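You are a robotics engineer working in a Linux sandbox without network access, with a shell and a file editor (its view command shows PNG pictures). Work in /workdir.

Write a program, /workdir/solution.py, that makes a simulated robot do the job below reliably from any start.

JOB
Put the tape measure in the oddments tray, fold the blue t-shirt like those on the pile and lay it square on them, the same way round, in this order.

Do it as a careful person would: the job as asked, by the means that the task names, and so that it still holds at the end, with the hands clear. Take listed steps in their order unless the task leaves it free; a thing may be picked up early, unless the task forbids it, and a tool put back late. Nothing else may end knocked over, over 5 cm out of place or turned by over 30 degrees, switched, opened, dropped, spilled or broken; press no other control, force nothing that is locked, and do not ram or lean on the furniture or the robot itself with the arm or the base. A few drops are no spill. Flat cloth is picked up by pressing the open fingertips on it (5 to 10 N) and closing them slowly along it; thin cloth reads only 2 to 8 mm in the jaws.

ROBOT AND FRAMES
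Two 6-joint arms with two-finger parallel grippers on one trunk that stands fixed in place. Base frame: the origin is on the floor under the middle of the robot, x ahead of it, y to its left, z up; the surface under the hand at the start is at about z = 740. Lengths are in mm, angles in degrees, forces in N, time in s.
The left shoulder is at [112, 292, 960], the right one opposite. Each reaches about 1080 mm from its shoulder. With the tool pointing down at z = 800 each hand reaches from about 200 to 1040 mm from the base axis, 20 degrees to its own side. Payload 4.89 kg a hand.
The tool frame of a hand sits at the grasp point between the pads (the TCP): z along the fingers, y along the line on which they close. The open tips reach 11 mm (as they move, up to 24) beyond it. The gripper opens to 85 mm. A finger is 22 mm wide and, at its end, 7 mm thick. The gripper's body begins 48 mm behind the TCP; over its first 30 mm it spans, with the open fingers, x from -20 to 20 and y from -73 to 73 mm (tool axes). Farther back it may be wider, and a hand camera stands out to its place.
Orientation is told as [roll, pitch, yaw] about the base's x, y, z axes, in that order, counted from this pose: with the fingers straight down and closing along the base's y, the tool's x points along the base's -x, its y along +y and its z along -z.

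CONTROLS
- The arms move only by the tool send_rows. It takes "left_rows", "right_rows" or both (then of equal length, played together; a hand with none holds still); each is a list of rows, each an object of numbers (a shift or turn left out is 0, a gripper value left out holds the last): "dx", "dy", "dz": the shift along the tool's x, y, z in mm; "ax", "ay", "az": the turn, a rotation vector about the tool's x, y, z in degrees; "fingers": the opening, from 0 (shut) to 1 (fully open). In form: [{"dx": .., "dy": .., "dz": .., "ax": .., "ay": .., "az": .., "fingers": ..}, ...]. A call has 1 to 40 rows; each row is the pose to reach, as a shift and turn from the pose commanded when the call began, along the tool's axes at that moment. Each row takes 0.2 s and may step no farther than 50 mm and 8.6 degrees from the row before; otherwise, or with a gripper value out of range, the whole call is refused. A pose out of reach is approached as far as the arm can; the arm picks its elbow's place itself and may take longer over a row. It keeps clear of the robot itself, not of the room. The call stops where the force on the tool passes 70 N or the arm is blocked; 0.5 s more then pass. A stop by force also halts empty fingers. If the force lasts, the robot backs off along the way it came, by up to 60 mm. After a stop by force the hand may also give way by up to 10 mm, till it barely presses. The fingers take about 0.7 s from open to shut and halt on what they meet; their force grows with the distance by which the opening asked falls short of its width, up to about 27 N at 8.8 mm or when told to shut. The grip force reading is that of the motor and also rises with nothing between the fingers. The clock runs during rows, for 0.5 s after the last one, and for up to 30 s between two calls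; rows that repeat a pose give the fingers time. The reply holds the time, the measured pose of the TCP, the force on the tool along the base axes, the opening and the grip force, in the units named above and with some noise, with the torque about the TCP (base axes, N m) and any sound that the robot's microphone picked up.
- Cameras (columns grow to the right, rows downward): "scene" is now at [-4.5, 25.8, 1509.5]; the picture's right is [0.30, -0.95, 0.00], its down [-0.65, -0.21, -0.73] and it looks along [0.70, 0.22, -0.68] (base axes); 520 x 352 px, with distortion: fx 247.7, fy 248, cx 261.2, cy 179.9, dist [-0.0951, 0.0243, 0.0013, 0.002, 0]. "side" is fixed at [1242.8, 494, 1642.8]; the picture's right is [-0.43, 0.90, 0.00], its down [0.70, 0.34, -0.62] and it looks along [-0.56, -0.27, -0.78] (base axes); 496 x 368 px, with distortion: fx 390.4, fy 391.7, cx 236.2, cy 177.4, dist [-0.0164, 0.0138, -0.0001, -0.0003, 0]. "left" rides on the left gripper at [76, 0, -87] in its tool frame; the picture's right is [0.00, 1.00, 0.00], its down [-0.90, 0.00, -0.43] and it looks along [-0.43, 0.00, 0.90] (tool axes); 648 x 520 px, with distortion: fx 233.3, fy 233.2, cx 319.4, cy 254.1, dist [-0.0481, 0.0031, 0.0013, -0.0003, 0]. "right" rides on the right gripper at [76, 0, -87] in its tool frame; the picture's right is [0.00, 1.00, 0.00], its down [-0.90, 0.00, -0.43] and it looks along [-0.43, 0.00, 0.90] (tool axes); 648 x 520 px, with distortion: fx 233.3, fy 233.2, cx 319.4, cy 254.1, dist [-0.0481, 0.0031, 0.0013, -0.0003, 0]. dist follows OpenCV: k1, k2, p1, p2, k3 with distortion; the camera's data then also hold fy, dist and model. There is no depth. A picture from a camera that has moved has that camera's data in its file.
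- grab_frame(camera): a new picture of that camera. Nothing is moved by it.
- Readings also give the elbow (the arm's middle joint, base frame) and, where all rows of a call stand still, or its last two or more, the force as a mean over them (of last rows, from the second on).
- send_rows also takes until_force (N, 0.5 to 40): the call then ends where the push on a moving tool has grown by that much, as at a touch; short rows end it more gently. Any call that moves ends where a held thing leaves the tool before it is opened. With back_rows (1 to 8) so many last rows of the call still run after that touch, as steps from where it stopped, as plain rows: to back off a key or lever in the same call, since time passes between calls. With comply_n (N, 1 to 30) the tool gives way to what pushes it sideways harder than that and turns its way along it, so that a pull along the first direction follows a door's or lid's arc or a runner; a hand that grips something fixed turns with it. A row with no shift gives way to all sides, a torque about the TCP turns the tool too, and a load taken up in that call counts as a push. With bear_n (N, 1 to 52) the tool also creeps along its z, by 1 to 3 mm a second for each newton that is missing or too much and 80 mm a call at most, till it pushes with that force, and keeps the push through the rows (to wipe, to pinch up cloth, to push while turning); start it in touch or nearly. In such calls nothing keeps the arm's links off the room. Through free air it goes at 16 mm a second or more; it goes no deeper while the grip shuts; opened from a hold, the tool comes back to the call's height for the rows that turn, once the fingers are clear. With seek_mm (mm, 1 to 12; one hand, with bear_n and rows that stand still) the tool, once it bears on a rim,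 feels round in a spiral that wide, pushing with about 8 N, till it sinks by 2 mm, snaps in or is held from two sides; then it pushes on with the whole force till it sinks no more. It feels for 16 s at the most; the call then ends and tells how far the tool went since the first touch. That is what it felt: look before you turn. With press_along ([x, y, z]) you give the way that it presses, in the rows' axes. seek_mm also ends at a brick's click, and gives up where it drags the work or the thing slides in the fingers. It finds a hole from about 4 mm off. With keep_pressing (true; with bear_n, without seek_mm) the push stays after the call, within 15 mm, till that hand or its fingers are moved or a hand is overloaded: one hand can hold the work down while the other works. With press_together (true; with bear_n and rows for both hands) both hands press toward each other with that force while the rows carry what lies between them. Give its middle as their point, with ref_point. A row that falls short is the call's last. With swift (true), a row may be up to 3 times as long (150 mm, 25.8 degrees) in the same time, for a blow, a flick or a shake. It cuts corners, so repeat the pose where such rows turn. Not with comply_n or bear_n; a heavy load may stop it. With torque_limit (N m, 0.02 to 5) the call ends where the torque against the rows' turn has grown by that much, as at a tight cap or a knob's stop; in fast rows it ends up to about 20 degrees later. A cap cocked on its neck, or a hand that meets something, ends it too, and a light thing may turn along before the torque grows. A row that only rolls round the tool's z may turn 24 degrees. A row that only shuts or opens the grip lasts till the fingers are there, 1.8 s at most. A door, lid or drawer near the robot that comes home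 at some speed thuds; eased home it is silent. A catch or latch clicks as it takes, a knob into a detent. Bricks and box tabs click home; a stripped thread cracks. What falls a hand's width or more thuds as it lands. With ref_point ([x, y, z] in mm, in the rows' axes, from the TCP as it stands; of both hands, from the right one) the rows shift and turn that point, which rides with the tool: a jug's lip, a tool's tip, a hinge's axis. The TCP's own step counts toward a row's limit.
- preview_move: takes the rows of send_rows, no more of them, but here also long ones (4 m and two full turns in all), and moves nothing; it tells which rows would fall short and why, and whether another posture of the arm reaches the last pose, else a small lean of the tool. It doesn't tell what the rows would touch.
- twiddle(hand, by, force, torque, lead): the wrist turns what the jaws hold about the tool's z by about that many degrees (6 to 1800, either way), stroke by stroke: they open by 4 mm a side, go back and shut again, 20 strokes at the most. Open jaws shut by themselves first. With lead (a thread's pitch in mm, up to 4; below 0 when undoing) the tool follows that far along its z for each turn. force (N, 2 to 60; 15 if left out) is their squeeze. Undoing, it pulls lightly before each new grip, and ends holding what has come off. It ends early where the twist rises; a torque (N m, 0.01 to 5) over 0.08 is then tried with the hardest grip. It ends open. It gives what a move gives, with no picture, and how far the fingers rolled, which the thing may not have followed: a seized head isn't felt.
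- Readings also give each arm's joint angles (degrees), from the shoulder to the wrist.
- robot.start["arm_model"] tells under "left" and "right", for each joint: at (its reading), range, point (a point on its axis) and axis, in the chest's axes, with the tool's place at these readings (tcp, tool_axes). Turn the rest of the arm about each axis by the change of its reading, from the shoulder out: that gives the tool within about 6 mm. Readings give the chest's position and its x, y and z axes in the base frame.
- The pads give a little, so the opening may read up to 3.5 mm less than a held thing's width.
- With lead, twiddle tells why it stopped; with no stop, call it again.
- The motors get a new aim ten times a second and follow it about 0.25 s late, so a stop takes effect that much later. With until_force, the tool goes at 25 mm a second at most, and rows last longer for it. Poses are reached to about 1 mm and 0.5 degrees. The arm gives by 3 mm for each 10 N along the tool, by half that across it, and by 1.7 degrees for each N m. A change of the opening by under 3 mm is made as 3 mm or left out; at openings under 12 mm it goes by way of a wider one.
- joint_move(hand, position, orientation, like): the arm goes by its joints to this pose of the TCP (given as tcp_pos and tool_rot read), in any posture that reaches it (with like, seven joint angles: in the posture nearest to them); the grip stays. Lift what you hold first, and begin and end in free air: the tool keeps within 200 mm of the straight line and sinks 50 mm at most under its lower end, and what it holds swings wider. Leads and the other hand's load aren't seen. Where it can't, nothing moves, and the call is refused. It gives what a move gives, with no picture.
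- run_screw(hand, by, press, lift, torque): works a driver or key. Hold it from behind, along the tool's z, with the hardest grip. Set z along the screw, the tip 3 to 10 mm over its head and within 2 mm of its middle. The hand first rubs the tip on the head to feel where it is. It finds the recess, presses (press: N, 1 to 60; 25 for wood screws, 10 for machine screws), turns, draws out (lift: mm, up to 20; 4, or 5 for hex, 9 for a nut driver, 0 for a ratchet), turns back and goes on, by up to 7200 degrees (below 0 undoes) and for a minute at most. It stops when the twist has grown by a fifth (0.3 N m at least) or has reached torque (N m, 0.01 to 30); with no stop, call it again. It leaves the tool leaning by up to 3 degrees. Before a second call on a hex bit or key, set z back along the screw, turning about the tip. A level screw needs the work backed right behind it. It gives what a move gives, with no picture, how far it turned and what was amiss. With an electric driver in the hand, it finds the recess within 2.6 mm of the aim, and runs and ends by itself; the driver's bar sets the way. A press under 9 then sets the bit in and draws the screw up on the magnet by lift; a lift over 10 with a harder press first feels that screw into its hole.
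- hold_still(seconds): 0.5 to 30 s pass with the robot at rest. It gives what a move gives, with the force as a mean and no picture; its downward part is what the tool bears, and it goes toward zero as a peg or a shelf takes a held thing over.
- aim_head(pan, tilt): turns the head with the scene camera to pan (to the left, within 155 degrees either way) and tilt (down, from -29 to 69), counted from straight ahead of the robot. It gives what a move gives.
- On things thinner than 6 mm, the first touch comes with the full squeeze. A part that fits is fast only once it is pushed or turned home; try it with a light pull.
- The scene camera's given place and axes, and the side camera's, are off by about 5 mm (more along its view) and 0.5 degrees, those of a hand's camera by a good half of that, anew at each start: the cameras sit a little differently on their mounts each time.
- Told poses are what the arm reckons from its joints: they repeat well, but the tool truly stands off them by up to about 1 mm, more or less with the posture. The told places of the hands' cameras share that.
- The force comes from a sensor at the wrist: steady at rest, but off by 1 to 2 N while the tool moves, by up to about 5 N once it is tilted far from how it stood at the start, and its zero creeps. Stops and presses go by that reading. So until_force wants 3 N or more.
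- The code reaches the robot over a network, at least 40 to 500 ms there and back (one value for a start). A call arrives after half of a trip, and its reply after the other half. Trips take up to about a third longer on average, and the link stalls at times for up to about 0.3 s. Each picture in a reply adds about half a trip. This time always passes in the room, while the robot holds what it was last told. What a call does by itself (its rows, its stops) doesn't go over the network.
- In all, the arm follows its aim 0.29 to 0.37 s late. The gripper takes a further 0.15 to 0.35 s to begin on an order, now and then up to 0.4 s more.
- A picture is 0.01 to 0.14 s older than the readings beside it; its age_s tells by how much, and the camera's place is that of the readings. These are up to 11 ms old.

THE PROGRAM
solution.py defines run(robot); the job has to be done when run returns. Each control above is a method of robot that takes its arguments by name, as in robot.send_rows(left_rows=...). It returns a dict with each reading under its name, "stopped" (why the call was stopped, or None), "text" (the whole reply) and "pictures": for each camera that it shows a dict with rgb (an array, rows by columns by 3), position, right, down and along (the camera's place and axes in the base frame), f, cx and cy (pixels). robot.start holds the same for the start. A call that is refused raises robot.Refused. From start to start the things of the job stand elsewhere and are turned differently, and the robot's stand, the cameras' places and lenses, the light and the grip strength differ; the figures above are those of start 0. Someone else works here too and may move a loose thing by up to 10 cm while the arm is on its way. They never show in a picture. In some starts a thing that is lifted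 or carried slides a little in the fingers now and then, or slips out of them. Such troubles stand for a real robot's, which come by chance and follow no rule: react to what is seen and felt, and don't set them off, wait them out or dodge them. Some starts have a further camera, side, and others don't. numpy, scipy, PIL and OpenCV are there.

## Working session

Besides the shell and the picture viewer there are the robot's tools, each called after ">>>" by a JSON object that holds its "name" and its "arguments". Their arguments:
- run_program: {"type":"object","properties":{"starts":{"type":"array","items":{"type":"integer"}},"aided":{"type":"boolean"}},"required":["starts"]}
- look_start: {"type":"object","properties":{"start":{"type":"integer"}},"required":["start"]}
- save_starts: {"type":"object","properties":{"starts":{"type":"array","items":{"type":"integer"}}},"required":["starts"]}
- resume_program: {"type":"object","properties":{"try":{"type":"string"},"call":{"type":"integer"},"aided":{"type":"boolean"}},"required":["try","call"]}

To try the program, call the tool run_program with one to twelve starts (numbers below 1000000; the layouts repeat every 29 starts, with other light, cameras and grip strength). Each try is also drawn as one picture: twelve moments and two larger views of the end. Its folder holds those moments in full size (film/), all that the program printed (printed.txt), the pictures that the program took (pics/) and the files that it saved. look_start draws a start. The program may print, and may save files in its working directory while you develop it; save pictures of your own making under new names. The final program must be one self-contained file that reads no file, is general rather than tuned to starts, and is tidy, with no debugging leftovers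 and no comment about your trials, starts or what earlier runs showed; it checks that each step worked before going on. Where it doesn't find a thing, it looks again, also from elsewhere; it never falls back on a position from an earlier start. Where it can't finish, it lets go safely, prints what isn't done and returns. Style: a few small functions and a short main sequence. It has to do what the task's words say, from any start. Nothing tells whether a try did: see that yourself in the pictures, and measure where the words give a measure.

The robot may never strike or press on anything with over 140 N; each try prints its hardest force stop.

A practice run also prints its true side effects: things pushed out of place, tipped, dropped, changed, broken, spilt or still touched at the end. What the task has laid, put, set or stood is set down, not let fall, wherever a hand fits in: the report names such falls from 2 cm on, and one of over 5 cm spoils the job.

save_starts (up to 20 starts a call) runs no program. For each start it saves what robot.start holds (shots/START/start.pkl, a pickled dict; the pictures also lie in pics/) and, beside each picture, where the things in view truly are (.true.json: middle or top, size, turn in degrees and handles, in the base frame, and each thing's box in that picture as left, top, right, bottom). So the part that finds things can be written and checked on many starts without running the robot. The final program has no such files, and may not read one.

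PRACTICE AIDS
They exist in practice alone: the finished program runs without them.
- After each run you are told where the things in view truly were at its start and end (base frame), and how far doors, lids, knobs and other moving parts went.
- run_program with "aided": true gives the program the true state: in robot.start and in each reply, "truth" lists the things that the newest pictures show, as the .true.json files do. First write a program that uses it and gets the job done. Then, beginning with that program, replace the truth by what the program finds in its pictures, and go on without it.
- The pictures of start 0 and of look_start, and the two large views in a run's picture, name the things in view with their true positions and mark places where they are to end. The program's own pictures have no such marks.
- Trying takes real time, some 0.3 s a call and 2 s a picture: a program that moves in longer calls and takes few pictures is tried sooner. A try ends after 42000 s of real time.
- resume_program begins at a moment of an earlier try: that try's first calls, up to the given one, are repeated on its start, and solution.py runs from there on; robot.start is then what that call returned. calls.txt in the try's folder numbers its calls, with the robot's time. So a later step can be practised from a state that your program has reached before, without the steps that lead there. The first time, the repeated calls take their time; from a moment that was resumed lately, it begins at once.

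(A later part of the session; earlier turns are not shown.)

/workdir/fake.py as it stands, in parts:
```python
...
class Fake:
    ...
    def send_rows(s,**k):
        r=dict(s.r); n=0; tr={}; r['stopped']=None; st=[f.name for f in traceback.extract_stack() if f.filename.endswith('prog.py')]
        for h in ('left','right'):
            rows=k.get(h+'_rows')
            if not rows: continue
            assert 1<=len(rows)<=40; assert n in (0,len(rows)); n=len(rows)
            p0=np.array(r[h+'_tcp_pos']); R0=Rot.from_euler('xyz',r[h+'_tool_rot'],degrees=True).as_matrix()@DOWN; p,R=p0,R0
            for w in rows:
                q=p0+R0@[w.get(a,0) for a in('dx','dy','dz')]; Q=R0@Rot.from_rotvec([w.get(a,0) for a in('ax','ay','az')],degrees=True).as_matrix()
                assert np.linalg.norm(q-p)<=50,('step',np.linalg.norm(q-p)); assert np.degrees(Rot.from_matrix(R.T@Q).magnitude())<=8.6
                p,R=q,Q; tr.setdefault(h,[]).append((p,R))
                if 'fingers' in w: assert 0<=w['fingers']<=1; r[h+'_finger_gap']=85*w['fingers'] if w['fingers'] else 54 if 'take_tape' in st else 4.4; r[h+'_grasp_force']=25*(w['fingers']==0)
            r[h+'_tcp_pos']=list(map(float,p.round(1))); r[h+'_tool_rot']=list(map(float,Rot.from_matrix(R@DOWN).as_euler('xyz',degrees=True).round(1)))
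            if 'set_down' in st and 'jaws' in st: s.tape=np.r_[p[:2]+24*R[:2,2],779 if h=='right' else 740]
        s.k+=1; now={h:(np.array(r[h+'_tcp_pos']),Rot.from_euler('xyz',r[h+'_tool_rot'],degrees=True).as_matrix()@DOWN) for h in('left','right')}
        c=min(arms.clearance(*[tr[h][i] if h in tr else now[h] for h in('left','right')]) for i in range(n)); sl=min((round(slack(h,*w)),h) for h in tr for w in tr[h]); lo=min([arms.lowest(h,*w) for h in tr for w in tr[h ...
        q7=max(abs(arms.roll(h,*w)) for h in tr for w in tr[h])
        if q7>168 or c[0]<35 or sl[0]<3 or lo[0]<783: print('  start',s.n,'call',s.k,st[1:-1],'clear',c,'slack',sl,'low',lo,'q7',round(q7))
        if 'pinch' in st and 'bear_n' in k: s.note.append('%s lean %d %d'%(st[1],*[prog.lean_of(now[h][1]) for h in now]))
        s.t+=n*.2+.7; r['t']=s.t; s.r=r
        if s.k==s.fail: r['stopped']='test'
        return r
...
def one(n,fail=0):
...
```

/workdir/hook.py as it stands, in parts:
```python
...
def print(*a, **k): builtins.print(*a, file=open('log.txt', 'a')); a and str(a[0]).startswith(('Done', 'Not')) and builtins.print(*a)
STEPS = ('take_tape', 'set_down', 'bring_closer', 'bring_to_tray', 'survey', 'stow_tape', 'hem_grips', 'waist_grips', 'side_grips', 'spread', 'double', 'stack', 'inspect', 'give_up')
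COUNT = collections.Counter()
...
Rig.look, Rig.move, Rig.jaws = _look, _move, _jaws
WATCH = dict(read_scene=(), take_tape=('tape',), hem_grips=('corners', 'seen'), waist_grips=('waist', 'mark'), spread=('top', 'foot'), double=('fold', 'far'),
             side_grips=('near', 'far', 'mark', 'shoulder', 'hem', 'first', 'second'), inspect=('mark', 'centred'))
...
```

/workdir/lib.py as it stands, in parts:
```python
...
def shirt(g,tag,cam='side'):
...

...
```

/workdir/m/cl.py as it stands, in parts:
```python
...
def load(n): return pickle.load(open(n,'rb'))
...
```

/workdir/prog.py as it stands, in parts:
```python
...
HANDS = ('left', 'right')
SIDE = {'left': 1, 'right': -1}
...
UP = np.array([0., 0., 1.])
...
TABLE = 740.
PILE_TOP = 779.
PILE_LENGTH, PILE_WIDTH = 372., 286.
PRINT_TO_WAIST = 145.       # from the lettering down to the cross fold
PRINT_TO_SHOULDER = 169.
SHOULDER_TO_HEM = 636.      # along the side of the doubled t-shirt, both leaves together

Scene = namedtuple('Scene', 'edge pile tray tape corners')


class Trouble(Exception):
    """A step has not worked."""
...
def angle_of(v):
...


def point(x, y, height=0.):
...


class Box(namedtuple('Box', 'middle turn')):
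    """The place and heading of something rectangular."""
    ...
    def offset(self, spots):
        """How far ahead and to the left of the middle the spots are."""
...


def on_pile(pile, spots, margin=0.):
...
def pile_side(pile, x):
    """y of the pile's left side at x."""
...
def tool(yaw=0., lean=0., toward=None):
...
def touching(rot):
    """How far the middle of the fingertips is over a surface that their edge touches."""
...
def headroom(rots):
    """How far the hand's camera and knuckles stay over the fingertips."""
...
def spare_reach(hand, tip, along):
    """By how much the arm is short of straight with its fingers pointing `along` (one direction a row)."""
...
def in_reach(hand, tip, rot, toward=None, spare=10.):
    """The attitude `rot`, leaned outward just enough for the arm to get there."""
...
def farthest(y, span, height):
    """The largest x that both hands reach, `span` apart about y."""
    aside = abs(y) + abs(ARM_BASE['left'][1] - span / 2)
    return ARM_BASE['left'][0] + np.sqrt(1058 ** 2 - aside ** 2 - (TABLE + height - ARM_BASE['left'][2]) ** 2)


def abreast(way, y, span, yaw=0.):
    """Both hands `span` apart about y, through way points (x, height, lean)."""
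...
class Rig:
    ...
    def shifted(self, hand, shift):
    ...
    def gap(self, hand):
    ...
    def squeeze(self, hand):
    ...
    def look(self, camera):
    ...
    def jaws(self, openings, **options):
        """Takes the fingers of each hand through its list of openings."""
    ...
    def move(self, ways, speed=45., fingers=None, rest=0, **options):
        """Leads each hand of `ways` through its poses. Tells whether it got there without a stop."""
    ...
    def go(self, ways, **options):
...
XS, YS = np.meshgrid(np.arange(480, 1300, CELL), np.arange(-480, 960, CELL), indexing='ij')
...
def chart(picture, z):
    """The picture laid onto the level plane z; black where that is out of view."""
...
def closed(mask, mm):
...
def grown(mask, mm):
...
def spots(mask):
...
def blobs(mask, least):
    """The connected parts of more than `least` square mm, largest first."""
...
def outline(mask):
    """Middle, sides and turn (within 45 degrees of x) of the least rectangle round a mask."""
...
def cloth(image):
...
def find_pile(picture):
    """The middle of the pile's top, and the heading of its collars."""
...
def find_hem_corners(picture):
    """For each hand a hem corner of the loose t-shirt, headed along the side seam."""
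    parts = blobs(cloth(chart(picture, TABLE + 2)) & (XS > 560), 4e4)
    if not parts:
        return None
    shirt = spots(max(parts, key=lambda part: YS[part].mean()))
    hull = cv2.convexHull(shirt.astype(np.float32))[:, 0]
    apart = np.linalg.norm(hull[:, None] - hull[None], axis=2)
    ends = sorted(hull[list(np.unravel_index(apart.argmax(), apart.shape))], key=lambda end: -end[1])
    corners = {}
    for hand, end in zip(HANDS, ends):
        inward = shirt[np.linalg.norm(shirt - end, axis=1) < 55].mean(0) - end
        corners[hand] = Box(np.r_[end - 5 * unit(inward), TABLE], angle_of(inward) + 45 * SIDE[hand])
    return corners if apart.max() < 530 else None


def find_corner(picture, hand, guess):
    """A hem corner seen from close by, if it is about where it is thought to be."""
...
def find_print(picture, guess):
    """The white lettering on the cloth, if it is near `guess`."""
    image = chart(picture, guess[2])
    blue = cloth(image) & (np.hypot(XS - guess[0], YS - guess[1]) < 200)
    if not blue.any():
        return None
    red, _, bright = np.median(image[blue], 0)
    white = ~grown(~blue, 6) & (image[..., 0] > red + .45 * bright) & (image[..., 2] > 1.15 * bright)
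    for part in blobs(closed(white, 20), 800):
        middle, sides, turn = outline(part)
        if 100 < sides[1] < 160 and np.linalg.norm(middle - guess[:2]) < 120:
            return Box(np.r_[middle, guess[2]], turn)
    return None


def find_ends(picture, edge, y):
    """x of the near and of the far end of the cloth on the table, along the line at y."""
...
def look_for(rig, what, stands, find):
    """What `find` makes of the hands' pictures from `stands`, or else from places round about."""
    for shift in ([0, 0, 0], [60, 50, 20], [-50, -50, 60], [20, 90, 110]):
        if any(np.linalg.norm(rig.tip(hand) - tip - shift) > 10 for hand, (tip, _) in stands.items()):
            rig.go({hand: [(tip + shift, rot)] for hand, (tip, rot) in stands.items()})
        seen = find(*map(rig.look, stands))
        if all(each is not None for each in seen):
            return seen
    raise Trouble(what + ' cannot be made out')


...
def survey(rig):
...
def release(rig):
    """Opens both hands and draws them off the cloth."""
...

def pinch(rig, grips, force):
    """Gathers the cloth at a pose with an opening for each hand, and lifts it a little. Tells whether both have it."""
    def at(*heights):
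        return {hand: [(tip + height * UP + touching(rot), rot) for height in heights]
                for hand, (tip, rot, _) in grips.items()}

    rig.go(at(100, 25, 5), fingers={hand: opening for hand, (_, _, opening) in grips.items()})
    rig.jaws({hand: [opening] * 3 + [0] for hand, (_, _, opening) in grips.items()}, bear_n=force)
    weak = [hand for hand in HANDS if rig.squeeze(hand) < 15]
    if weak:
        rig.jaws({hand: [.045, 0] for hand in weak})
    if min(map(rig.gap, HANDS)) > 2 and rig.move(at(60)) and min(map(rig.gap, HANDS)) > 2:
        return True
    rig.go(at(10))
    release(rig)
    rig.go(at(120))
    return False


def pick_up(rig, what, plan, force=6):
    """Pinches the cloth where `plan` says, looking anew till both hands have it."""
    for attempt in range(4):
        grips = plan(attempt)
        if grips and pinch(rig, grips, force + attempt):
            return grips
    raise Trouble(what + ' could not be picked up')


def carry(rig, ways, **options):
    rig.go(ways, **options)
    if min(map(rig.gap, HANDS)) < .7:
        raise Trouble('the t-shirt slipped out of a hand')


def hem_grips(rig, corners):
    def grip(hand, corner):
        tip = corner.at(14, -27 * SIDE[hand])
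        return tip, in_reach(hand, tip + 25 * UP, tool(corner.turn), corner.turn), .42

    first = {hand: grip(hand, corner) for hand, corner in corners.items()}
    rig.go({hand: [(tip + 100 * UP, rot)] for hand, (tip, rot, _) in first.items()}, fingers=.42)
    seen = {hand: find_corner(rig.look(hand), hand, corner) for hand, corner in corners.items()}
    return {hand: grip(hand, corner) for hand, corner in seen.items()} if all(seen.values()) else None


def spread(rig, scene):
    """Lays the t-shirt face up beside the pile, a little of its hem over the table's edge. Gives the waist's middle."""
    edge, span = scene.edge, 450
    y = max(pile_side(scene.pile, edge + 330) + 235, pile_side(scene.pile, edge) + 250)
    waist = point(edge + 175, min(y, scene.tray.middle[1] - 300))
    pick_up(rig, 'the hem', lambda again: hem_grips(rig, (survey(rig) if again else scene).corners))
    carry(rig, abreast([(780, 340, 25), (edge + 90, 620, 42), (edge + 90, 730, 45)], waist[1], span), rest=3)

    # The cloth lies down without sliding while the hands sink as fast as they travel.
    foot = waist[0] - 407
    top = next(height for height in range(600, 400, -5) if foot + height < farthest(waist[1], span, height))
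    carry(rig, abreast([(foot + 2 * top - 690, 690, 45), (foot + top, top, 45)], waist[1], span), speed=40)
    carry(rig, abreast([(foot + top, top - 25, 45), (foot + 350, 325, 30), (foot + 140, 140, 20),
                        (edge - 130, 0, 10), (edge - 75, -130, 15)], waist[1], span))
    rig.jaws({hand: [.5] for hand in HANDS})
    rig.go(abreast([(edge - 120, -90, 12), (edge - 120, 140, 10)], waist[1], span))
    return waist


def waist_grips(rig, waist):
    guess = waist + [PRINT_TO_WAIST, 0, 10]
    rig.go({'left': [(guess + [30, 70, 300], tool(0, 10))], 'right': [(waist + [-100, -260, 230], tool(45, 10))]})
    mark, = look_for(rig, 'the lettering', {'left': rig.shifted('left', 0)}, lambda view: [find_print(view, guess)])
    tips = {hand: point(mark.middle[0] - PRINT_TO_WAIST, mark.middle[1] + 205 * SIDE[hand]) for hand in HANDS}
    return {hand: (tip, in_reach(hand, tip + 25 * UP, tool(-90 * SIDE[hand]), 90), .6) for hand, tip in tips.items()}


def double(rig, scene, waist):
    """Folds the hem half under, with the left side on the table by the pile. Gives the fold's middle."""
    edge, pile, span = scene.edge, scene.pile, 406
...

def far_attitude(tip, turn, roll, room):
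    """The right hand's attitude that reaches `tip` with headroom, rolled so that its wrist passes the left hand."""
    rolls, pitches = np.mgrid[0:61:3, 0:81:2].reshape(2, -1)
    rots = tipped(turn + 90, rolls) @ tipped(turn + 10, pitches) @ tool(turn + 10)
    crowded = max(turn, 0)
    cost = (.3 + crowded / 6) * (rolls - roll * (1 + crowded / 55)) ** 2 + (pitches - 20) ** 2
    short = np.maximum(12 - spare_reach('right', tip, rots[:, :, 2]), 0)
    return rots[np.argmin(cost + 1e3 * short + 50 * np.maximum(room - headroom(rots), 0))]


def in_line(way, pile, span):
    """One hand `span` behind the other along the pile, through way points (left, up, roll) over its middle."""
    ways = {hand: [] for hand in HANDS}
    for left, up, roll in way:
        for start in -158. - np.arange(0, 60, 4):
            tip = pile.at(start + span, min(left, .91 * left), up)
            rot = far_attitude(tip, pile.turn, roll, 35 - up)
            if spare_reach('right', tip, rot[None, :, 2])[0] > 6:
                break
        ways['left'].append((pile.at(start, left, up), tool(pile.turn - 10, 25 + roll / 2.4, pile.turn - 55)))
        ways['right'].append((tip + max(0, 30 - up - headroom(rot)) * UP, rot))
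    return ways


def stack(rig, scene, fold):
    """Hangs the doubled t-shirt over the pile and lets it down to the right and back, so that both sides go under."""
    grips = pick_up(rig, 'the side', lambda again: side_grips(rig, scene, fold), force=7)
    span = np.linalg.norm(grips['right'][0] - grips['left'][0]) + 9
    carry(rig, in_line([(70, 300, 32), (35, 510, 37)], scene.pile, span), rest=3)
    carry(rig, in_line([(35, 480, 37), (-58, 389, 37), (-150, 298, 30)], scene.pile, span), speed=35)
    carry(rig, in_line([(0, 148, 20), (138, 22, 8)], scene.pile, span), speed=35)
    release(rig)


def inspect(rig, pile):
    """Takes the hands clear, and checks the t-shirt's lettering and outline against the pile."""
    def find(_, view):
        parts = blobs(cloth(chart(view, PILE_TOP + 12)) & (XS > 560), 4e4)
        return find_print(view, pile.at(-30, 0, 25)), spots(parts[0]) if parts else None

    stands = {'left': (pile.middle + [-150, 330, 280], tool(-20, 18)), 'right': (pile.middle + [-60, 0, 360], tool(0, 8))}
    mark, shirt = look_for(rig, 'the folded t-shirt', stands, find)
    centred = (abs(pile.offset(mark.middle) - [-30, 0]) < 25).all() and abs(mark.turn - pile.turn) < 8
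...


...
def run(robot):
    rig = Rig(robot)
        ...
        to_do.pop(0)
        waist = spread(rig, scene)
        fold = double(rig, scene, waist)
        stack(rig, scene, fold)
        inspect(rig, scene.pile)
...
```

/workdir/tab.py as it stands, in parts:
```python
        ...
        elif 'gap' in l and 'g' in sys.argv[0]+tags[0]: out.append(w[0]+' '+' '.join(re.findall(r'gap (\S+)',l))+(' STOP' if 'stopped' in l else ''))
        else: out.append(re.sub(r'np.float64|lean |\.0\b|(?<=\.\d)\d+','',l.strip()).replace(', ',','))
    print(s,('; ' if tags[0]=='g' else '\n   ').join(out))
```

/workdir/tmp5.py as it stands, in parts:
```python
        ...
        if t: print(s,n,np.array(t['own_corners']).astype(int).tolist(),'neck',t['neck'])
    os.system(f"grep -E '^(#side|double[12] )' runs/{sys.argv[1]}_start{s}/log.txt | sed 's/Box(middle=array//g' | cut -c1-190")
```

View /workdir/v/t.png

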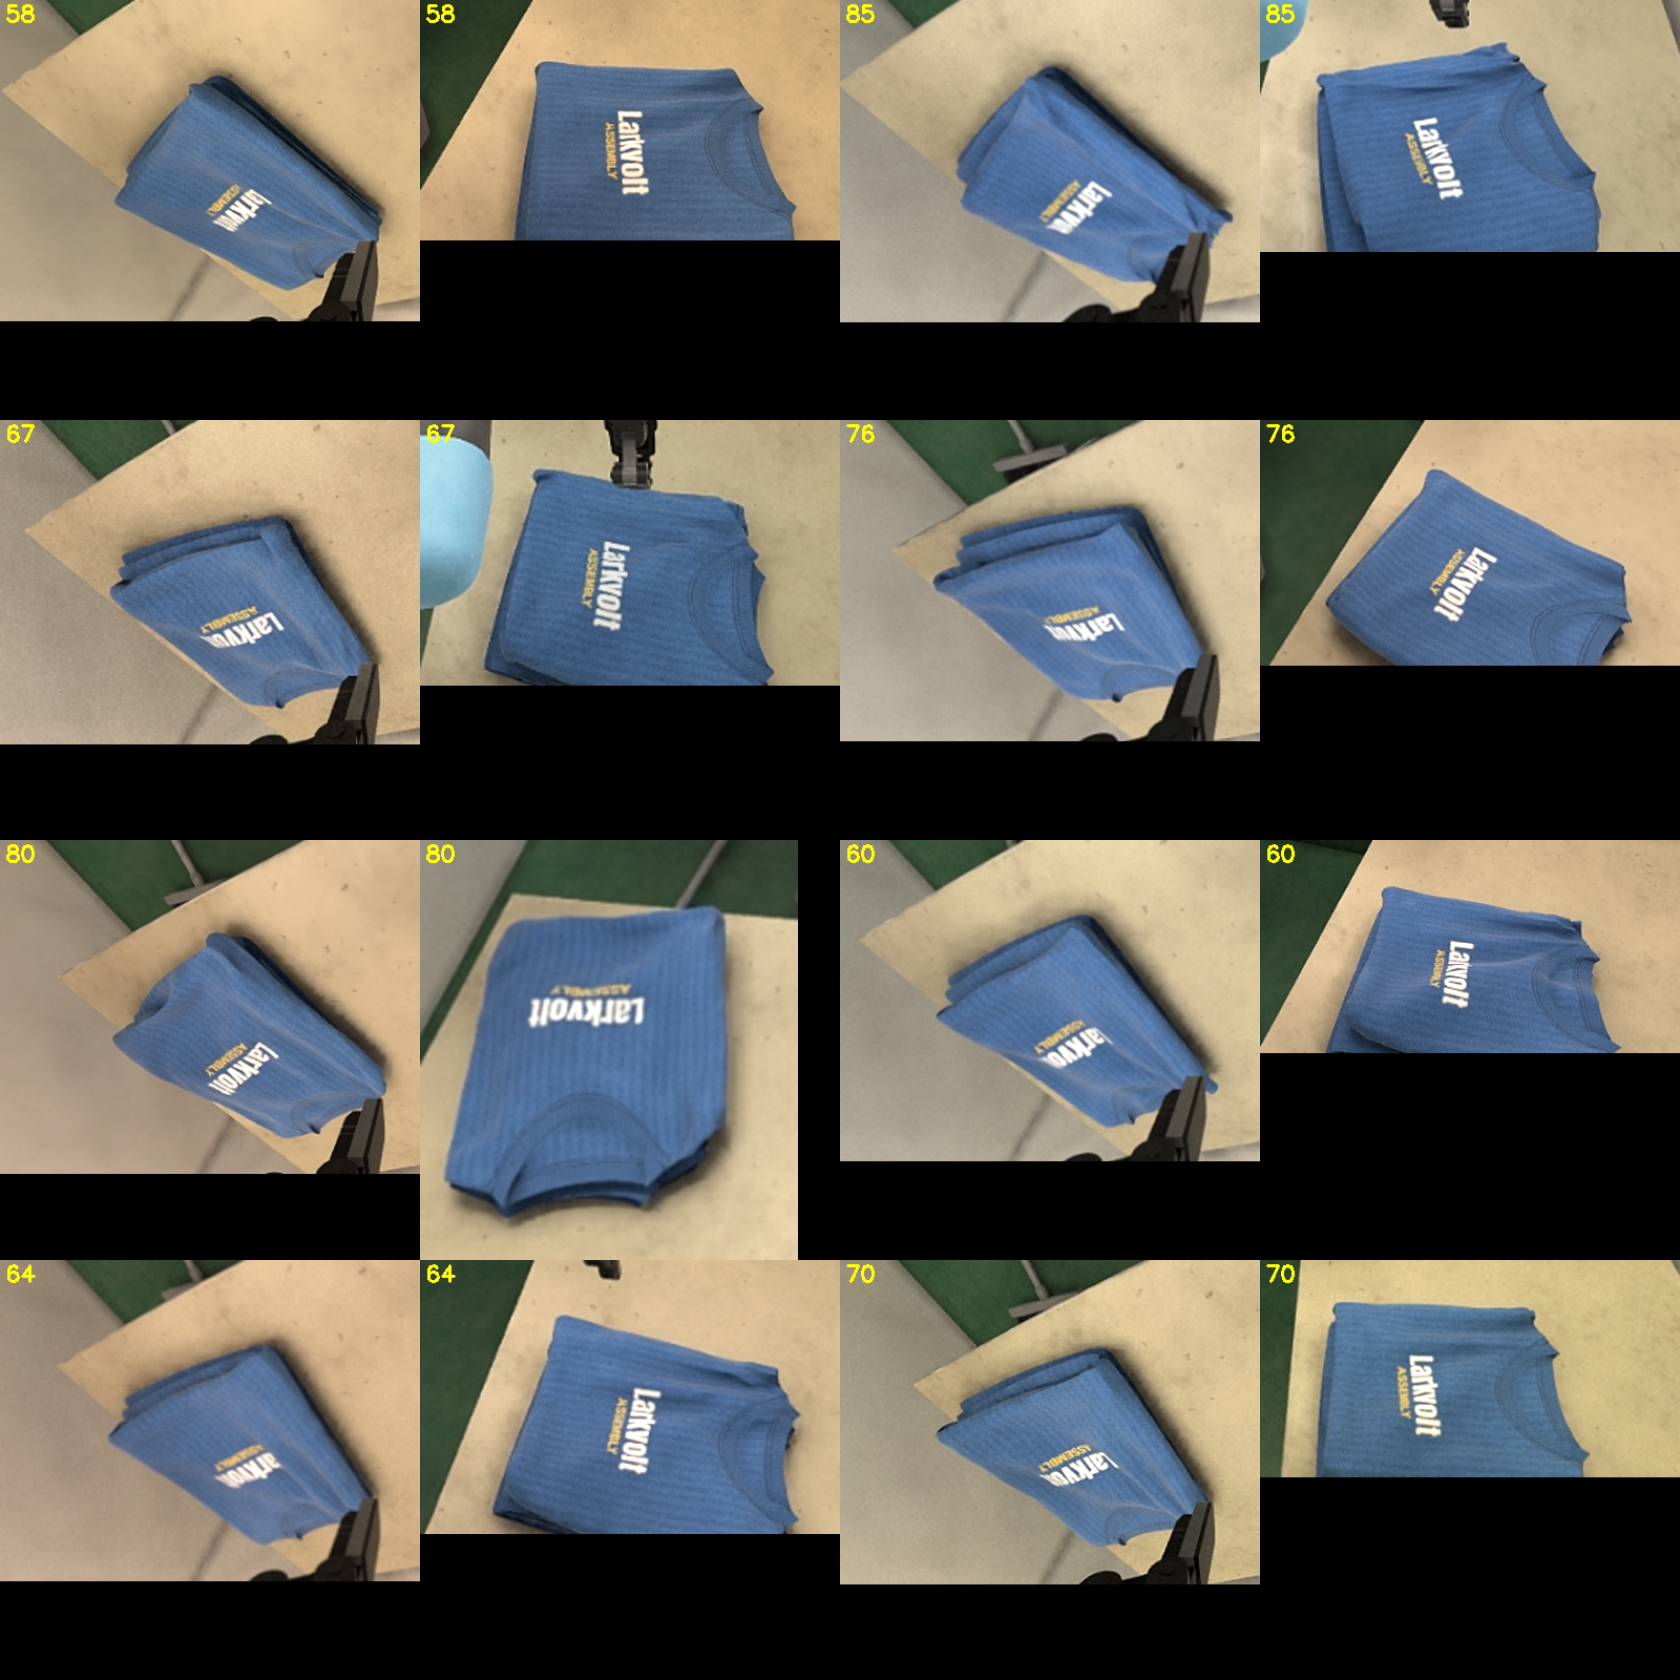

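```bash
cd /workdir; cp prog.py old/prog012.py; python3 - <<'E'
s=open('prog.py').read()
def rep(a,b):
    global s
    assert s.count(a)==1,(s.count(a),a)
    s=s.replace(a,b)
rep("PRINT_TO_WAIST = 145.       #","PRINT_TO_WAIST = 149.       #")
rep("SHOULDER_TO_HEM = 636.","SHOULDER_TO_HEM = 630.")
rep("np.sqrt(1058 ** 2","np.sqrt(1076 ** 2")
rep('''    hull = cv2.convexHull(shirt.astype(np.float32))[:, 0]
    apart = np.linalg.norm(hull[:, None] - hull[None], axis=2)
    ends = sorted(hull[list(np.unravel_index(apart.argmax(), apart.shape))], key=lambda end: -end[1])
    corners = {}
    for hand, end in zip(HANDS, ends):
''','''    hull = cv2.convexHull(shirt.astype(np.float32))[:, 0]
    apart = hull[:, None] - hull[None]
    across = np.linalg.norm(apart, axis=2) + apart[..., 1]
    ends = hull[list(np.unravel_index(across.argmax(), across.shape))]
    corners = {}
    for hand, end in zip(HANDS, ends):
''')
rep("return corners if apart.max() < 530 else None","return corners if np.linalg.norm(ends[0] - ends[1]) < 530 else None")
rep("blue = cloth(image) & (np.hypot(XS - guess[0]","blue = closed(cloth(image), 40) & (np.hypot(XS - guess[0]")
rep("rig.go({hand: [(tip + shift, rot)] for hand, (tip, rot) in stands.items()})","rig.go({hand: [(tip + shift, rot)] for hand, (tip, rot) in stands.items()}, fingers=1)")
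old=s[s.index("def pinch("):s.index("def carry(")]
rep(old,'''def pinch(rig, grips, force):
    """Gathers the cloth at a grip for each hand and lifts it a little. Tells whether both have it."""
    def at(*heights):
        return {hand: [(grip.tip + height * UP + touching(grip.rot), grip.rot) for height in heights]
                for hand, grip in grips.items()}

    def held():
        return all(rig.gap(hand) > grip.thickness for hand, grip in grips.items())

    rig.go(at(100, 25, 5), fingers={hand: grip.opening for hand, grip in grips.items()})
    rig.jaws({hand: [grip.opening] * 3 + [0] for hand, grip in grips.items()}, bear_n=force)
    weak = [hand for hand in HANDS if rig.squeeze(hand) < 15]
    if weak:
        rig.jaws({hand: [.045, 0] for hand in weak})
    if held() and rig.move(at(60)) and held():
        return True
    rig.go(at(10))
    release(rig)
    rig.go(at(120))
    return False


def pick_up(rig, what, plan, force=6):
    """Pinches the cloth where `plan` says, looking anew till both hands have it."""
    for attempt in range(4):
        grips = plan(attempt)
        if grips and pinch(rig, grips, force + attempt):
            return grips
    raise Trouble(what + ' could not be picked up')


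''')
rep("Scene = namedtuple('Scene', 'edge pile tray tape corners')\n","Scene = namedtuple('Scene', 'edge pile tray tape corners')\nGrip = namedtuple('Grip', 'tip rot opening thickness', defaults=[1.4])\n")
old=s[s.index("def hem_grips("):s.index("def far_attitude(")]
rep(old,'''def hem_grips(rig, corners):
    def grip(hand, corner):
        tip = corner.at(14, -27 * SIDE[hand])
        return Grip(tip, in_reach(hand, tip + 25 * UP, tool(corner.turn), corner.turn), .42)

    first = {hand: grip(hand, corner) for hand, corner in corners.items()}
    rig.go({hand: [(each.tip + 100 * UP, each.rot)] for hand, each in first.items()}, fingers=.42)
    seen = {hand: find_corner(rig.look(hand), hand, corner) for hand, corner in corners.items()}
    return {hand: grip(hand, corner) for hand, corner in seen.items()} if all(seen.values()) else None


def spread(rig, scene):
    """Lays the t-shirt face up beside the pile, its hem over the table's edge. Gives where the lettering is due."""
    edge, pile, span, top = scene.edge, scene.pile, 450, 565
    y = min(max(pile_side(pile, edge + 330) + 235, pile_side(pile, edge) + 250), scene.tray.middle[1] - 300)
    pick_up(rig, 'the hem', lambda again: hem_grips(rig, (survey(rig) if again else scene).corners))
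    carry(rig, abreast([(780, 340, 25), (edge + 90, 620, 42), (edge + 90, 730, 45)], y, span), rest=3)

    # The cloth lies down without sliding while the hands sink as fast as they travel.
    foot = min(edge - 228, farthest(y, span, top) - top)
    carry(rig, abreast([(foot + 2 * top - 690, 690, 45), (foot + top, top, 45)], y, span), speed=40)
    carry(rig, abreast([(foot + top, top - 25, 45), (foot + 350, 325, 30), (foot + 140, 140, 20),
                        (edge - 130, 0, 10), (edge - 75, -130, 15)], y, span))
    rig.jaws({hand: [.5] for hand in HANDS})
    rig.go(abreast([(edge - 120, -90, 12), (edge - 120, 140, 10)], y, span))
    return point(foot + 515, y, 10)


def waist_grips(rig, due):
    rig.go({'left': [(due + [0, 70, 300], tool(0, 10))], 'right': [(due + [-210, -260, 220], tool(45, 10))]})
    mark, = look_for(rig, 'the lettering', {'left': rig.shifted('left', 0)}, lambda view: [find_print(view, due)])
    tips = {hand: point(mark.middle[0] - PRINT_TO_WAIST, mark.middle[1] + 205 * SIDE[hand]) for hand in HANDS}
    return {hand: Grip(tip, in_reach(hand, tip + 25 * UP, tool(-90 * SIDE[hand]), 90), .6)
            for hand, tip in tips.items()}


def double(rig, scene, due):
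    """Folds the hem half under, with the left side on the table by the pile. Gives the fold's middle."""
    edge, pile, span = scene.edge, scene.pile, 406
    grips = pick_up(rig, 'the waist', lambda again: waist_grips(rig, due))
    x, y, _ = (grips['left'].tip + grips['right'].tip) / 2
    fold = point(edge + 18, max(pile_side(pile, edge + 310) + 64, pile_side(pile, edge) + 40) - 141)
    far = min(fold[0] + 455, farthest(fold[1], span, 340))
    rise = abreast([(x + 20, 200, 20), (x + 70, 400, 35), (edge + 330, 440, 45)], y, span, -90)
    over = abreast([(far - 25, 440, 50), (far, 385, 55)], fold[1], span, -90)
    carry(rig, {hand: rise[hand] + over[hand] for hand in HANDS}, rest=2)

    # Both ends touch down too far out, so that they are drawn straight.
    ways = abreast([(far, 322, 55), (fold[0] + 130, 128, 30), (fold[0], 20, 25)], fold[1], span, -90)
    for *_, (tip, _) in ways.values():
        tip[2] += (PILE_TOP - TABLE) * on_pile(pile, tip, 25)
    carry(rig, ways, speed=40)
    release(rig)
    return fold


def side_grips(rig, scene, fold, inset):
    """Both ends of the line that becomes the left side; the far one takes in shoulder and hem."""
    stands = {hand: (fold + [90, y, 330], tool(0, 14)) for hand, y in zip(HANDS, (280, -10))}
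    due = np.r_[fold[0] + PRINT_TO_WAIST, fold[1], PILE_TOP + 3]
    (near, far), mark = look_for(rig, 'the doubled t-shirt', stands, lambda left, right: (
        find_ends(left, scene.edge, fold[1] + 144), find_print(right, due)))
    if abs(mark.middle[0] - near - PRINT_TO_WAIST) > 40 or abs(mark.turn) > 12:
        raise Trouble('the cross fold came out wrong')
    slant = 113 * np.radians(mark.turn)
    shoulder = mark.middle[0] + PRINT_TO_SHOULDER - slant
    hem = min(far, near + SHOULDER_TO_HEM - (shoulder - near))
    first = point(max(near + 20, scene.edge + 16), mark.middle[1] + 145, 2)
    second = point(min(hem - 15, shoulder + 5) - inset, max(mark.middle[1] + 134 + slant, fold[1] + 129), 2)
    grips = {'left': Grip(first, tool(-10, 18), .5),
             'right': Grip(second, in_reach('right', second + 25 * UP, tool(10, 15), 10), .9, thickness=4.4)}
    rig.go({hand: [(grips[hand].tip + shift, grips[hand].rot)]
            for hand, shift in zip(HANDS, ([0, 110, 200], [-30, -90, 200]))})
    return grips


''')
old=s[s.index("def in_line("):s.index("def inspect(")]
rep(old,'''def in_line(way, pile, span):
    """One hand `span` behind the other along the pile, through way points (ahead, left, up, roll) of the near one."""
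    ways = {hand: [] for hand in HANDS}
    for ahead, left, up, roll in way:
        for start in ahead - np.arange(0, 60, 4):
            tip = pile.at(start + span, min(left, .91 * left), up)
            rot = far_attitude(tip, pile.turn, roll, 35 - up)
            if spare_reach('right', tip, rot[None, :, 2])[0] > 6:
                break
        ways['left'].append((pile.at(start, left, up), tool(pile.turn - 10, 25 + roll / 2.4, pile.turn - 55)))
        ways['right'].append((tip + max(0, 30 - up - headroom(rot)) * UP, rot))
    return ways


def stack(rig, scene, fold):
    """Hangs the doubled t-shirt over the pile and lets it down to the right and back, so that both sides go under."""
    grips = pick_up(rig, 'the side', lambda again: side_grips(rig, scene, fold, 20 * again), force=7)
    pile, span = scene.pile, np.linalg.norm(grips['right'].tip - grips['left'].tip) + 9
    carry(rig, in_line([(-165, 70, 300, 32), (-174, 35, 510, 37)], pile, span), rest=3)
    carry(rig, in_line([(-174, 35, 480, 37), (-174, -58, 389, 37), (-174, -152, 298, 30)], pile, span), speed=35)
    carry(rig, in_line([(-167, 0, 148, 20), (-160, 138, 22, 8)], pile, span), speed=35)
    release(rig)


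''')
rep('''        waist = spread(rig, scene)
        fold = double(rig, scene, waist)
''','''        lettering = spread(rig, scene)
        fold = double(rig, scene, lettering)
''')
open('prog.py','w').write(s)
h=open('hook.py').read()
h=h.replace("waist_grips=('waist', 'mark')","waist_grips=('due', 'mark')").replace("'inspect', 'give_up')","'inspect', 'give_up', 'pat')")
open('hook.py','w').write(h)
f=open('fake.py').read().replace("else 4.4;","else 5.4;")
open('fake.py','w').write(f)
E
cat > tmp6.py <<'E'
import pickle,glob,numpy as np,cv2,prog,re
from prog import *
for f in sorted(glob.glob('runs/012_start*/survey*_left.pkl')):
    p=pickle.load(open(f,'rb')); c=find_hem_corners(p); t=[t for t in p['truth'] if t['name']=='blue works t-shirt'][0]
    e=[(b.middle-o)[:2].round().tolist() for b,o in zip(c.values(),t['own_corners'])]
    if np.abs(e).max()>9: print(f,e)
for f in sorted(glob.glob('runs/012_start*/waist_grips*_left.pkl')):
    p=pickle.load(open(f,'rb')); L=open(f.rsplit('/',1)[0]+'/log.txt').read(); w=list(map(float,re.search(r'waist=\[(.*?)\]',L).group(1).split()))
    print(f,find_print(p,np.array(w)+[110,0,10]))
for f in sorted(glob.glob('runs/012_start*/side_grips*_right.pkl')):
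    p=pickle.load(open(f,'rb')); L=open(f.rsplit('/',1)[0]+'/log.txt').read(); w=list(map(float,re.search(r'fold=\[(.*?)\]',L).group(1).split()))
    print(f,find_print(p,np.array(w)+[145,0,42]))
E
python3 tmp6.py; python3 fake.py $(seq 0 28) | grep -v ^Done | cut -c1-220
```

```text
runs/012_start64/survey3_left.pkl [[-0.0, -4.0], [6.0, 10.0]]
runs/012_start74/survey3_left.pkl [[12.0, -2.0], [5.0, -4.0]]
runs/012_start74/survey4_left.pkl [[10.0, -0.0], [5.0, -4.0]]
runs/012_start77/survey3_left.pkl [[-4.0, 2.0], [2.0, 10.0]]
runs/012_start80/survey1_left.pkl [[-0.0, -3.0], [10.0, 3.0]]
runs/012_start80/survey2_left.pkl [[-0.0, -2.0], [10.0, 3.0]]
runs/012_start58/waist_grips1_left.pkl Box(middle=array([883.28790283, 225.03817749, 750.        ]), turn=-3.0664901733398438)
runs/012_start60/waist_grips1_left.pkl Box(middle=array([882.02941895, 303.99914551, 750.        ]), turn=-1.6846847534179688)
runs/012_start64/waist_grips1_left.pkl Box(middle=array([884., 291., 750.]), turn=0.0)
runs/012_start67/waist_grips1_left.pkl Box(middle=array([936., 235., 750.]), turn=0.0)
runs/012_start70/waist_grips1_left.pkl Box(middle=array([898., 274., 750.]), turn=0.0)
runs/012_start72/waist_grips1_left.pkl None
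runs/012_start72/waist_grips2_left.pkl None
runs/012_start72/waist_grips3_left.pkl None
runs/012_start72/waist_grips4_left.pkl None
runs/012_start74/waist_grips1_left.pkl Box(middle=array([933.33337402, 195.89131165, 750.        ]), turn=3.7313966751098633)
runs/012_start76/waist_grips1_left.pkl Box(middle=array([890., 250., 750.]), turn=0.0)
runs/012_start78/waist_grips1_left.pkl Box(middle=array([931.04907227, 254.4835968 , 750.        ]), turn=3.301866054534912)
runs/012_start78/waist_grips2_left.pkl None
runs/012_start78/waist_grips3_left.pkl Box(middle=array([930.48876953, 255.73757935, 750.        ]), turn=2.726310968399048)
runs/012_start78/waist_grips4_left.pkl None
runs/012_start80/waist_grips1_left.pkl Box(middle=array([936.27258301, 231.99378967, 750.        ]), turn=-1.3019485473632812)
runs/012_start85/waist_grips1_left.pkl Box(middle=array([942.20916748, 220.99514771, 750.        ]), turn=-1.3322219848632812)
runs/012_start58/side_grips1_right.pkl Box(middle=array([755.43554688, -81.35645294, 782.        ]), turn=5.710592269897461)
runs/012_start60/side_grips1_right.pkl Box(middle=array([753.21142578,  -4.13063049, 782.        ]), turn=1.9749338626861572)
runs/012_start64/side_grips1_right.pkl Box(middle=array([758.99993896, -35.00000763, 782.        ]), turn=0.0)
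runs/012_start67/side_grips1_right.pkl Box(middle=array([ 810., -102.,  782.]), turn=0.0)
runs/012_start70/side_grips1_right.pkl Box(middle=array([755.25476074, -50.02670288, 782.        ]), turn=-1.2188644409179688)
runs/012_start74/side_grips1_right.pkl Box(middle=array([ 808.83148193, -115.79833984,  782.        ]), turn=3.012787342071533)
runs/012_start76/side_grips1_right.pkl Box(middle=array([759.31506348, -92.50684357, 782.        ]), turn=2.12109637260437)
runs/012_start80/side_grips1_right.pkl Box(middle=array([799.08666992, -87.16808319, 782.        ]), turn=3.301865577697754)
runs/012_start85/side_grips1_right.pkl Box(middle=array([808.61669922, -98.32470703, 782.        ]), turn=4.236394882202148)
runs/012_start85/side_grips2_right.pkl Box(middle=array([811.63134766, -85.22891998, 782.        ]), turn=6.632514476776123)
0 t 100 ['spread lean 0 0', 'double lean 0 0', 'stack lean 17 15']
1 t 101 ['spread lean 0 1', 'double lean 0 0', 'stack lean 17 15']
  start 2 call 18 ['spread', 'carry', 'go'] clear (317, 'link', 'link') slack (2, 'right') low (905, 'upper') q7 27
2 t 101 ['spread lean 0 19', 'double lean 0 0', 'stack lean 17 27']
3 t 100 ['spread lean 0 13', 'double lean 0 0', 'stack lean 17 20']
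4 t 100 ['spread lean 0 2', 'double lean 0 0', 'stack lean 17 22']
5 t 99 ['spread lean 0 0', 'double lean 0 0', 'stack lean 17 15']
6 t 101 ['spread lean 0 14', 'double lean 0 0', 'stack lean 17 22']
7 t 100 ['spread lean 0 0', 'double lean 0 0', 'stack lean 17 15']
8 t 100 ['spread lean 0 0', 'double lean 0 0', 'stack lean 17 20']
  start 9 call 29 ['spread', 'carry', 'go'] clear (310, 'link', 'link') slack (2, 'right') low (905, 'upper') q7 34
9 t 119 ['spread lean 0 0', 'double lean 0 0', 'stack lean 17 26']
10 t 101 ['spread lean 0 8', 'double lean 0 0', 'stack lean 17 25']
11 t 100 ['spread lean 0 0', 'double lean 0 0', 'stack lean 17 17']
12 t 101 ['spread lean 0 11', 'double lean 0 0', 'stack lean 17 20']
13 t 100 ['spread lean 0 6', 'double lean 0 0', 'stack lean 17 15']
  start 14 call 18 ['spread', 'carry', 'go'] clear (275, 'elbow', 'w2') slack (1, 'right') low (905, 'upper') q7 31
  start 14 call 32 ['stack', 'pick_up', 'pinch', 'go'] clear (49, 'body', 'w2') slack (10, 'right') low (782, 'cam') q7 16
  start 14 call 33 ['stack', 'pick_up', 'pinch'] clear (49, 'body', 'w2') slack (11, 'right') low (782, 'cam') q7 16
14 t 101 ['spread lean 0 9', 'double lean 0 0', 'stack lean 17 33']
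15 t 100 ['spread lean 0 7', 'double lean 0 0', 'stack lean 17 22']
16 t 99 ['spread lean 0 0', 'double lean 0 0', 'stack lean 17 23']
17 t 100 ['spread lean 0 12', 'double lean 0 0', 'stack lean 17 16']
18 t 100 ['spread lean 0 0', 'double lean 0 0', 'stack lean 17 15']
19 t 100 ['spread lean 0 21', 'double lean 0 0', 'stack lean 17 29']
20 t 101 ['spread lean 0 0', 'double lean 0 0', 'stack lean 17 26']
21 t 100 ['spread lean 0 0', 'double lean 0 0', 'stack lean 17 17']
22 t 100 ['spread lean 0 9', 'double lean 0 0', 'stack lean 17 15']
23 t 100 ['spread lean 0 4', 'double lean 0 0', 'stack lean 17 22']
24 t 100 ['spread lean 0 0', 'double lean 0 0', 'stack lean 17 21']
25 t 100 ['spread lean 0 6', 'double lean 0 0', 'stack lean 17 24']
26 t 100 ['spread lean 0 3', 'double lean 0 0', 'stack lean 17 18']
  start 27 call 29 ['spread', 'carry', 'go'] clear (310, 'link', 'link') slack (2, 'right') low (905, 'upper') q7 34
  start 27 call 46 ['stack', 'carry', 'go'] clear (31, 'f2', 'w2') slack (10, 'left') low (905, 'upper') q7 49
  start 27 call 47 ['stack', 'carry', 'go'] clear (32, 'f2', 'w2') slack (13, 'right') low (831, 'cam') q7 48
27 t 119 ['spread lean 0 0', 'double lean 0 0', 'stack lean 17 31']
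  start 28 call 18 ['spread', 'carry', 'go'] clear (312, 'link', 'link') slack (2, 'right') low (905, 'upper') q7 23
28 t 101 ['spread lean 0 0', 'double lean 0 0', 'stack lean 17 15']
```

```bash
cd /workdir; python3 - <<'E'
import pickle,glob,numpy as np
P=pickle.load(open('piles.pkl','rb'))
for s,(x,y,t,e) in {27:(951,-166,17,650),9:(937,-175,-6,650),22:(902,-177,12,650),20:(922,-154,13,650),16:(890,-192,6,650)}.items(): P[s]=(np.array([x,y,779.]),t,e)
pickle.dump(P,open('piles.pkl','wb'))
from prog import *
import prog
def fp(picture,guess):
    image = chart(picture, guess[2])
    blue = closed(cloth(image), 40) & (np.hypot(XS - guess[0], YS - guess[1]) < 200)
    red, _, bright = np.median(image[blue], 0)
    white = ~grown(~blue, 6) & (image[..., 0] > red + .45 * bright) & (image[..., 2] > 1.15 * bright)
    for part in blobs(closed(white, 20), 800):
        middle, sides, turn = outline(part)
        if 100 < sides[1] < 160 and np.linalg.norm(middle - guess[:2]) < 120:
            q=spots(part); w,v=np.linalg.eigh(np.cov(q.T)); a=(angle_of(v[:,0])+90)%180-90
            return middle,sides,turn,q.mean(0),a
for f in sorted(glob.glob('runs/012_start*/survey2_right.pkl')):
    p=pickle.load(open(f,'rb')); t=max([t for t in p['truth'] if t['name'].startswith('folded')],key=lambda t:t['centre'][2])
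    b=Box(np.r_[t['centre'][:2],779],t['yaw']+90); r=fp(p,b.at(-30,0)); pl=find_pile(p)
    print(f[5:16],b.middle,b.turn,'| rect',b.offset(r[0]).round(1),np.round(r[1]),round(r[2]-b.turn,1),'| mom',b.offset(r[3]).round(1),round(r[4]-b.turn,1),'| pile',b.offset(pl.middle).round(1),round(pl.turn-b.turn,1))
E
for s in 74 67 58; do grep -E '^(#take|#read|jaws_take|set_down|jaws_set|bring)' runs/012_start$s/log.txt | sed 's/Box(middle=array//g; s/np.float64//g; s/corners=.*//' | cut -c1-200; echo; done
```

```text
#read_scene Scene(edge=(653.0), pile=([ 884.3, -198.3,  779. ]), turn=6.34019136428833), tray=([756., 644., 740.]), turn=0.0), tape=array([ 844.6, -193.3,  779. ]), 
bring_to_tray1 t=6.8  l [680, 420, 1130] lean 18 F[0, -1, -1] gap 85.2@0.0 | r [641, -330, 1100] lean 10 F[0, 0, 0] gap 85.2@0.0
jaws_take_tape1 t=17.6  l [853, -197, 785] lean 22 F[2, -1, -1] gap 53.5@42.9 | r [641, -330, 1100] lean 10 F[1, 0, 1] gap 85.2@0.1
#take_tape  tape=[ 852.5 -196.4  779. ]
bring_to_tray2 FALSE t=19.8 stopped in row 7 (left hand): the held thing left the tool; the comman l [843, -4, 837] lean 21 F[1, -2, -2] gap 0.0@21.5 | r [641, -330, 1100] lean 10 F[1, 0, 0] gap 85.2@
#read_scene Scene(edge=(653.0), pile=([ 883.4, -198.4,  779. ]), turn=6.34019136428833), tray=([756., 644., 740.]), turn=0.0), tape=array([ 847.2, -121.7,  779. ]), 
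bring_to_tray3 t=28.4  l [680, 421, 1129] lean 18 F[0, -1, -2] gap 0.0@33.4 | r [639, -330, 1100] lean 10 F[1, 1, 1] gap 85.2@0.1
jaws_take_tape2 t=38.9  l [854, -124, 783] lean 11 F[1, -2, -1] gap 0.0@34.8 | r [639, -330, 1100] lean 10 F[1, 1, 0] gap 85.2@0.0
jaws_take_tape3 t=40.9  l [854, -124, 783] lean 11 F[1, -2, -1] gap 85.2@0.1 | r [639, -330, 1100] lean 10 F[1, 0, 0] gap 85.2@0.1
#take_tape  tape=[ 853.8 -124.1  779. ]
#read_scene Scene(edge=(653.0), pile=([ 883. , -199.3,  779. ]), turn=6.709836483001709), tray=([757., 644., 740.]), turn=0.0), tape=array([ 914.6, -114.6,  779. ]), 
bring_to_tray4 t=50.1  l [680, 420, 1130] lean 18 F[1, -1, -1] gap 85.2@0.1 | r [641, -330, 1099] lean 10 F[0, 0, 1] gap 85.2@0.1
jaws_take_tape4 t=61.0  l [924, -117, 786] lean 25 F[3, -2, -2] gap 53.5@42.5 | r [641, -330, 1099] lean 10 F[1, 0, 0] gap 85.2@0.0
#take_tape  tape=[ 923.4 -116.8  779. ]
bring_to_tray5 t=65.5  l [816, 554, 871] lean 25 F[-1, -1, 0] gap 53.5@41.9 | r [641, -330, 1099] lean 10 F[0, 0, 0] gap 85.2@0.1
set_down1 t=67.9  l [753, 648, 785] lean 24 F[-2, -1, 0] gap 53.5@42.8 | r [641, -330, 1099] lean 10 F[0, 0, 0] gap 85.2@0.0
set_down2 FALSE t=70.5 stopped in row 7 (left hand): the force on the tool changed by as much l [754, 648, 751] lean 25 F[-1, -1, 1] gap 53.5@42.3 | r [641, -330, 1099] lean 10 F[0, 0, 0] gap 85.2@0.1
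jaws_set_down1 t=72.0  l [754, 648, 751] lean 25 F[-1, -1, 0] gap 66.0@0.0 | r [641, -330, 1099] lean 10 F[0, 0, 0] gap 85.2@0.0
#read_scene Scene(edge=(653.0), pile=([ 884.2, -198.3,  779. ]), turn=6.34019136428833), tray=([757., 644., 740.]), turn=0.0), tape=array([756.2, 649.2, 740. ]), 

#read_scene Scene(edge=(651.0), pile=([ 939.4, -175.5,  779. ]), turn=-5.710594177246094), tray=([753., 643., 740.]), turn=0.0), tape=array([ 902.5, -163.9,  779. ]), 
jaws_take_tape1 t=14.6  l [680, 420, 1130] lean 18 F[0, 0, 1] gap 85.3@0.0 | r [901, -163, 782] lean 0 F[0, 0, 1] gap 53.3@36.4
#take_tape  tape=[ 901.4 -163.4  779. ]
bring_closer1 t=15.9  l [680, 420, 1130] lean 18 F[0, 0, 1] gap 85.3@0.1 | r [901, -163, 824] lean 0 F[0, 0, -1] gap 53.3@36.0
set_down1 t=17.9  l [680, 421, 1130] lean 18 F[0, 0, 1] gap 85.3@0.1 | r [837, -94, 817] lean 0 F[0, -1, 0] gap 53.3@36.3
set_down2 FALSE t=20.7 stopped in row 8 (right hand): the force on the tool changed by as muc l [680, 420, 1130] lean 18 F[0, 0, 1] gap 85.3@0.1 | r [836, -95, 781] lean 0 F[0, 0, 0] gap 53.3@36.2
jaws_set_down1 t=22.4  l [680, 420, 1130] lean 18 F[0, 0, 1] gap 85.3@0.2 | r [836, -95, 782] lean 0 F[0, 0, 1] gap 66.8@0.1
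#read_scene Scene(edge=(651.0), pile=([ 939.5, -175.5,  779. ]), turn=-5.710594177246094), tray=([753., 643., 740.]), turn=0.0), tape=array([837.5, -94.7, 779. ]), 
bring_to_tray1 t=31.3  l [680, 420, 1130] lean 18 F[0, 0, 1] gap 85.3@0.0 | r [640, -331, 1100] lean 10 F[0, 0, 0] gap 66.8@0.0
#take_tape  tape=[835.  -96.2 779. ]
#read_scene Scene(edge=(653.0), pile=([ 939. , -176.1,  779. ]), turn=-5.5275421142578125), tray=([753., 643., 740.]), turn=0.0), tape=array([ 830.2, -144.9,  779. ]), 
bring_to_tray2 t=50.7  l [678, 418, 1131] lean 18 F[0, 0, 1] gap 85.3@0.1 | r [640, -330, 1101] lean 10 F[0, 0, 0] gap 66.8@0.1
jaws_take_tape2 t=62.4  l [828, -147, 783] lean 11 F[-1, 0, 1] gap 53.6@36.8 | r [640, -330, 1101] lean 10 F[0, 1, 0] gap 66.8@0.1
#take_tape  tape=[ 827.5 -147.2  779. ]
bring_to_tray3 t=67.3  l [811, 553, 870] lean 11 F[0, 0, 0] gap 53.6@36.7 | r [640, -330, 1101] lean 10 F[0, 0, 0] gap 66.8@0.1
set_down3 t=70.2  l [752, 645, 782] lean 11 F[0, 0, 1] gap 53.6@36.6 | r [640, -330, 1101] lean 10 F[0, 0, 0] gap 66.8@0.0
set_down4 FALSE t=73.0 stopped in row 7 (left hand): the force on the tool changed by as much l [752, 645, 748] lean 11 F[0, 0, 2] gap 53.6@36.6 | r [640, -330, 1101] lean 10 F[0, 0, 0] gap 66.8@0.1
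jaws_set_down2 t=74.6  l [752, 645, 748] lean 11 F[0, 0, 1] gap 66.0@0.1 | r [640, -330, 1101] lean 10 F[0, 0, 0] gap 66.8@0.1
#read_scene Scene(edge=(651.0), pile=([ 939.4, -175.3,  779. ]), turn=-5.710594177246094), tray=([753., 643., 740.]), turn=0.0), tape=array([751.9, 645.5, 740. ]), 

#read_scene Scene(edge=(603.0), pile=([ 905. , -168.3,  779. ]), turn=18.014694213867188), tray=([704., 641., 740.]), turn=0.0), tape=array([ 864.9, -169.2,  779. ]), 
bring_to_tray1 t=6.8  l [680, 420, 1130] lean 18 F[0, 0, 0] gap 85.2@0.1 | r [640, -330, 1099] lean 10 F[0, 0, 1] gap 85.2@0.1
jaws_take_tape1 t=19.6  l [870, -173, 786] lean 21 F[-1, 0, 1] gap 53.5@38.3 | r [640, -330, 1100] lean 10 F[0, 0, 1] gap 85.2@0.0
#take_tape  tape=[ 869.8 -172.6  779. ]
bring_to_tray2 t=24.6  l [766, 552, 868] lean 21 F[0, 0, 0] gap 53.5@38.6 | r [640, -330, 1100] lean 10 F[0, 0, 0] gap 85.2@0.0
set_down1 t=27.6  l [705, 645, 785] lean 21 F[0, 0, 1] gap 53.5@38.1 | r [640, -331, 1100] lean 10 F[-1, 0, 0] gap 85.2@0.0
set_down2 FALSE t=30.6 stopped in row 8 (left hand): the force on the tool changed by as much l [704, 645, 750] lean 21 F[0, 0, 2] gap 53.5@38.6 | r [640, -330, 1100] lean 10 F[-1, 0, 0] gap 85.2@0.1
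jaws_set_down1 t=32.2  l [704, 645, 750] lean 21 F[0, 0, 1] gap 66.5@0.1 | r [640, -330, 1100] lean 10 F[-1, 0, 0] gap 85.2@0.0
#read_scene Scene(edge=(603.0), pile=([ 904.8, -166.9,  779. ]), turn=17.354022979736328), tray=([703., 640., 740.]), turn=0.0), tape=array([704.3, 642.6, 740. ]), 
Traceback (most recent call last):
  File "<stdin>", line 18, in <module>
ValueError: max() iterable argument is empty
```

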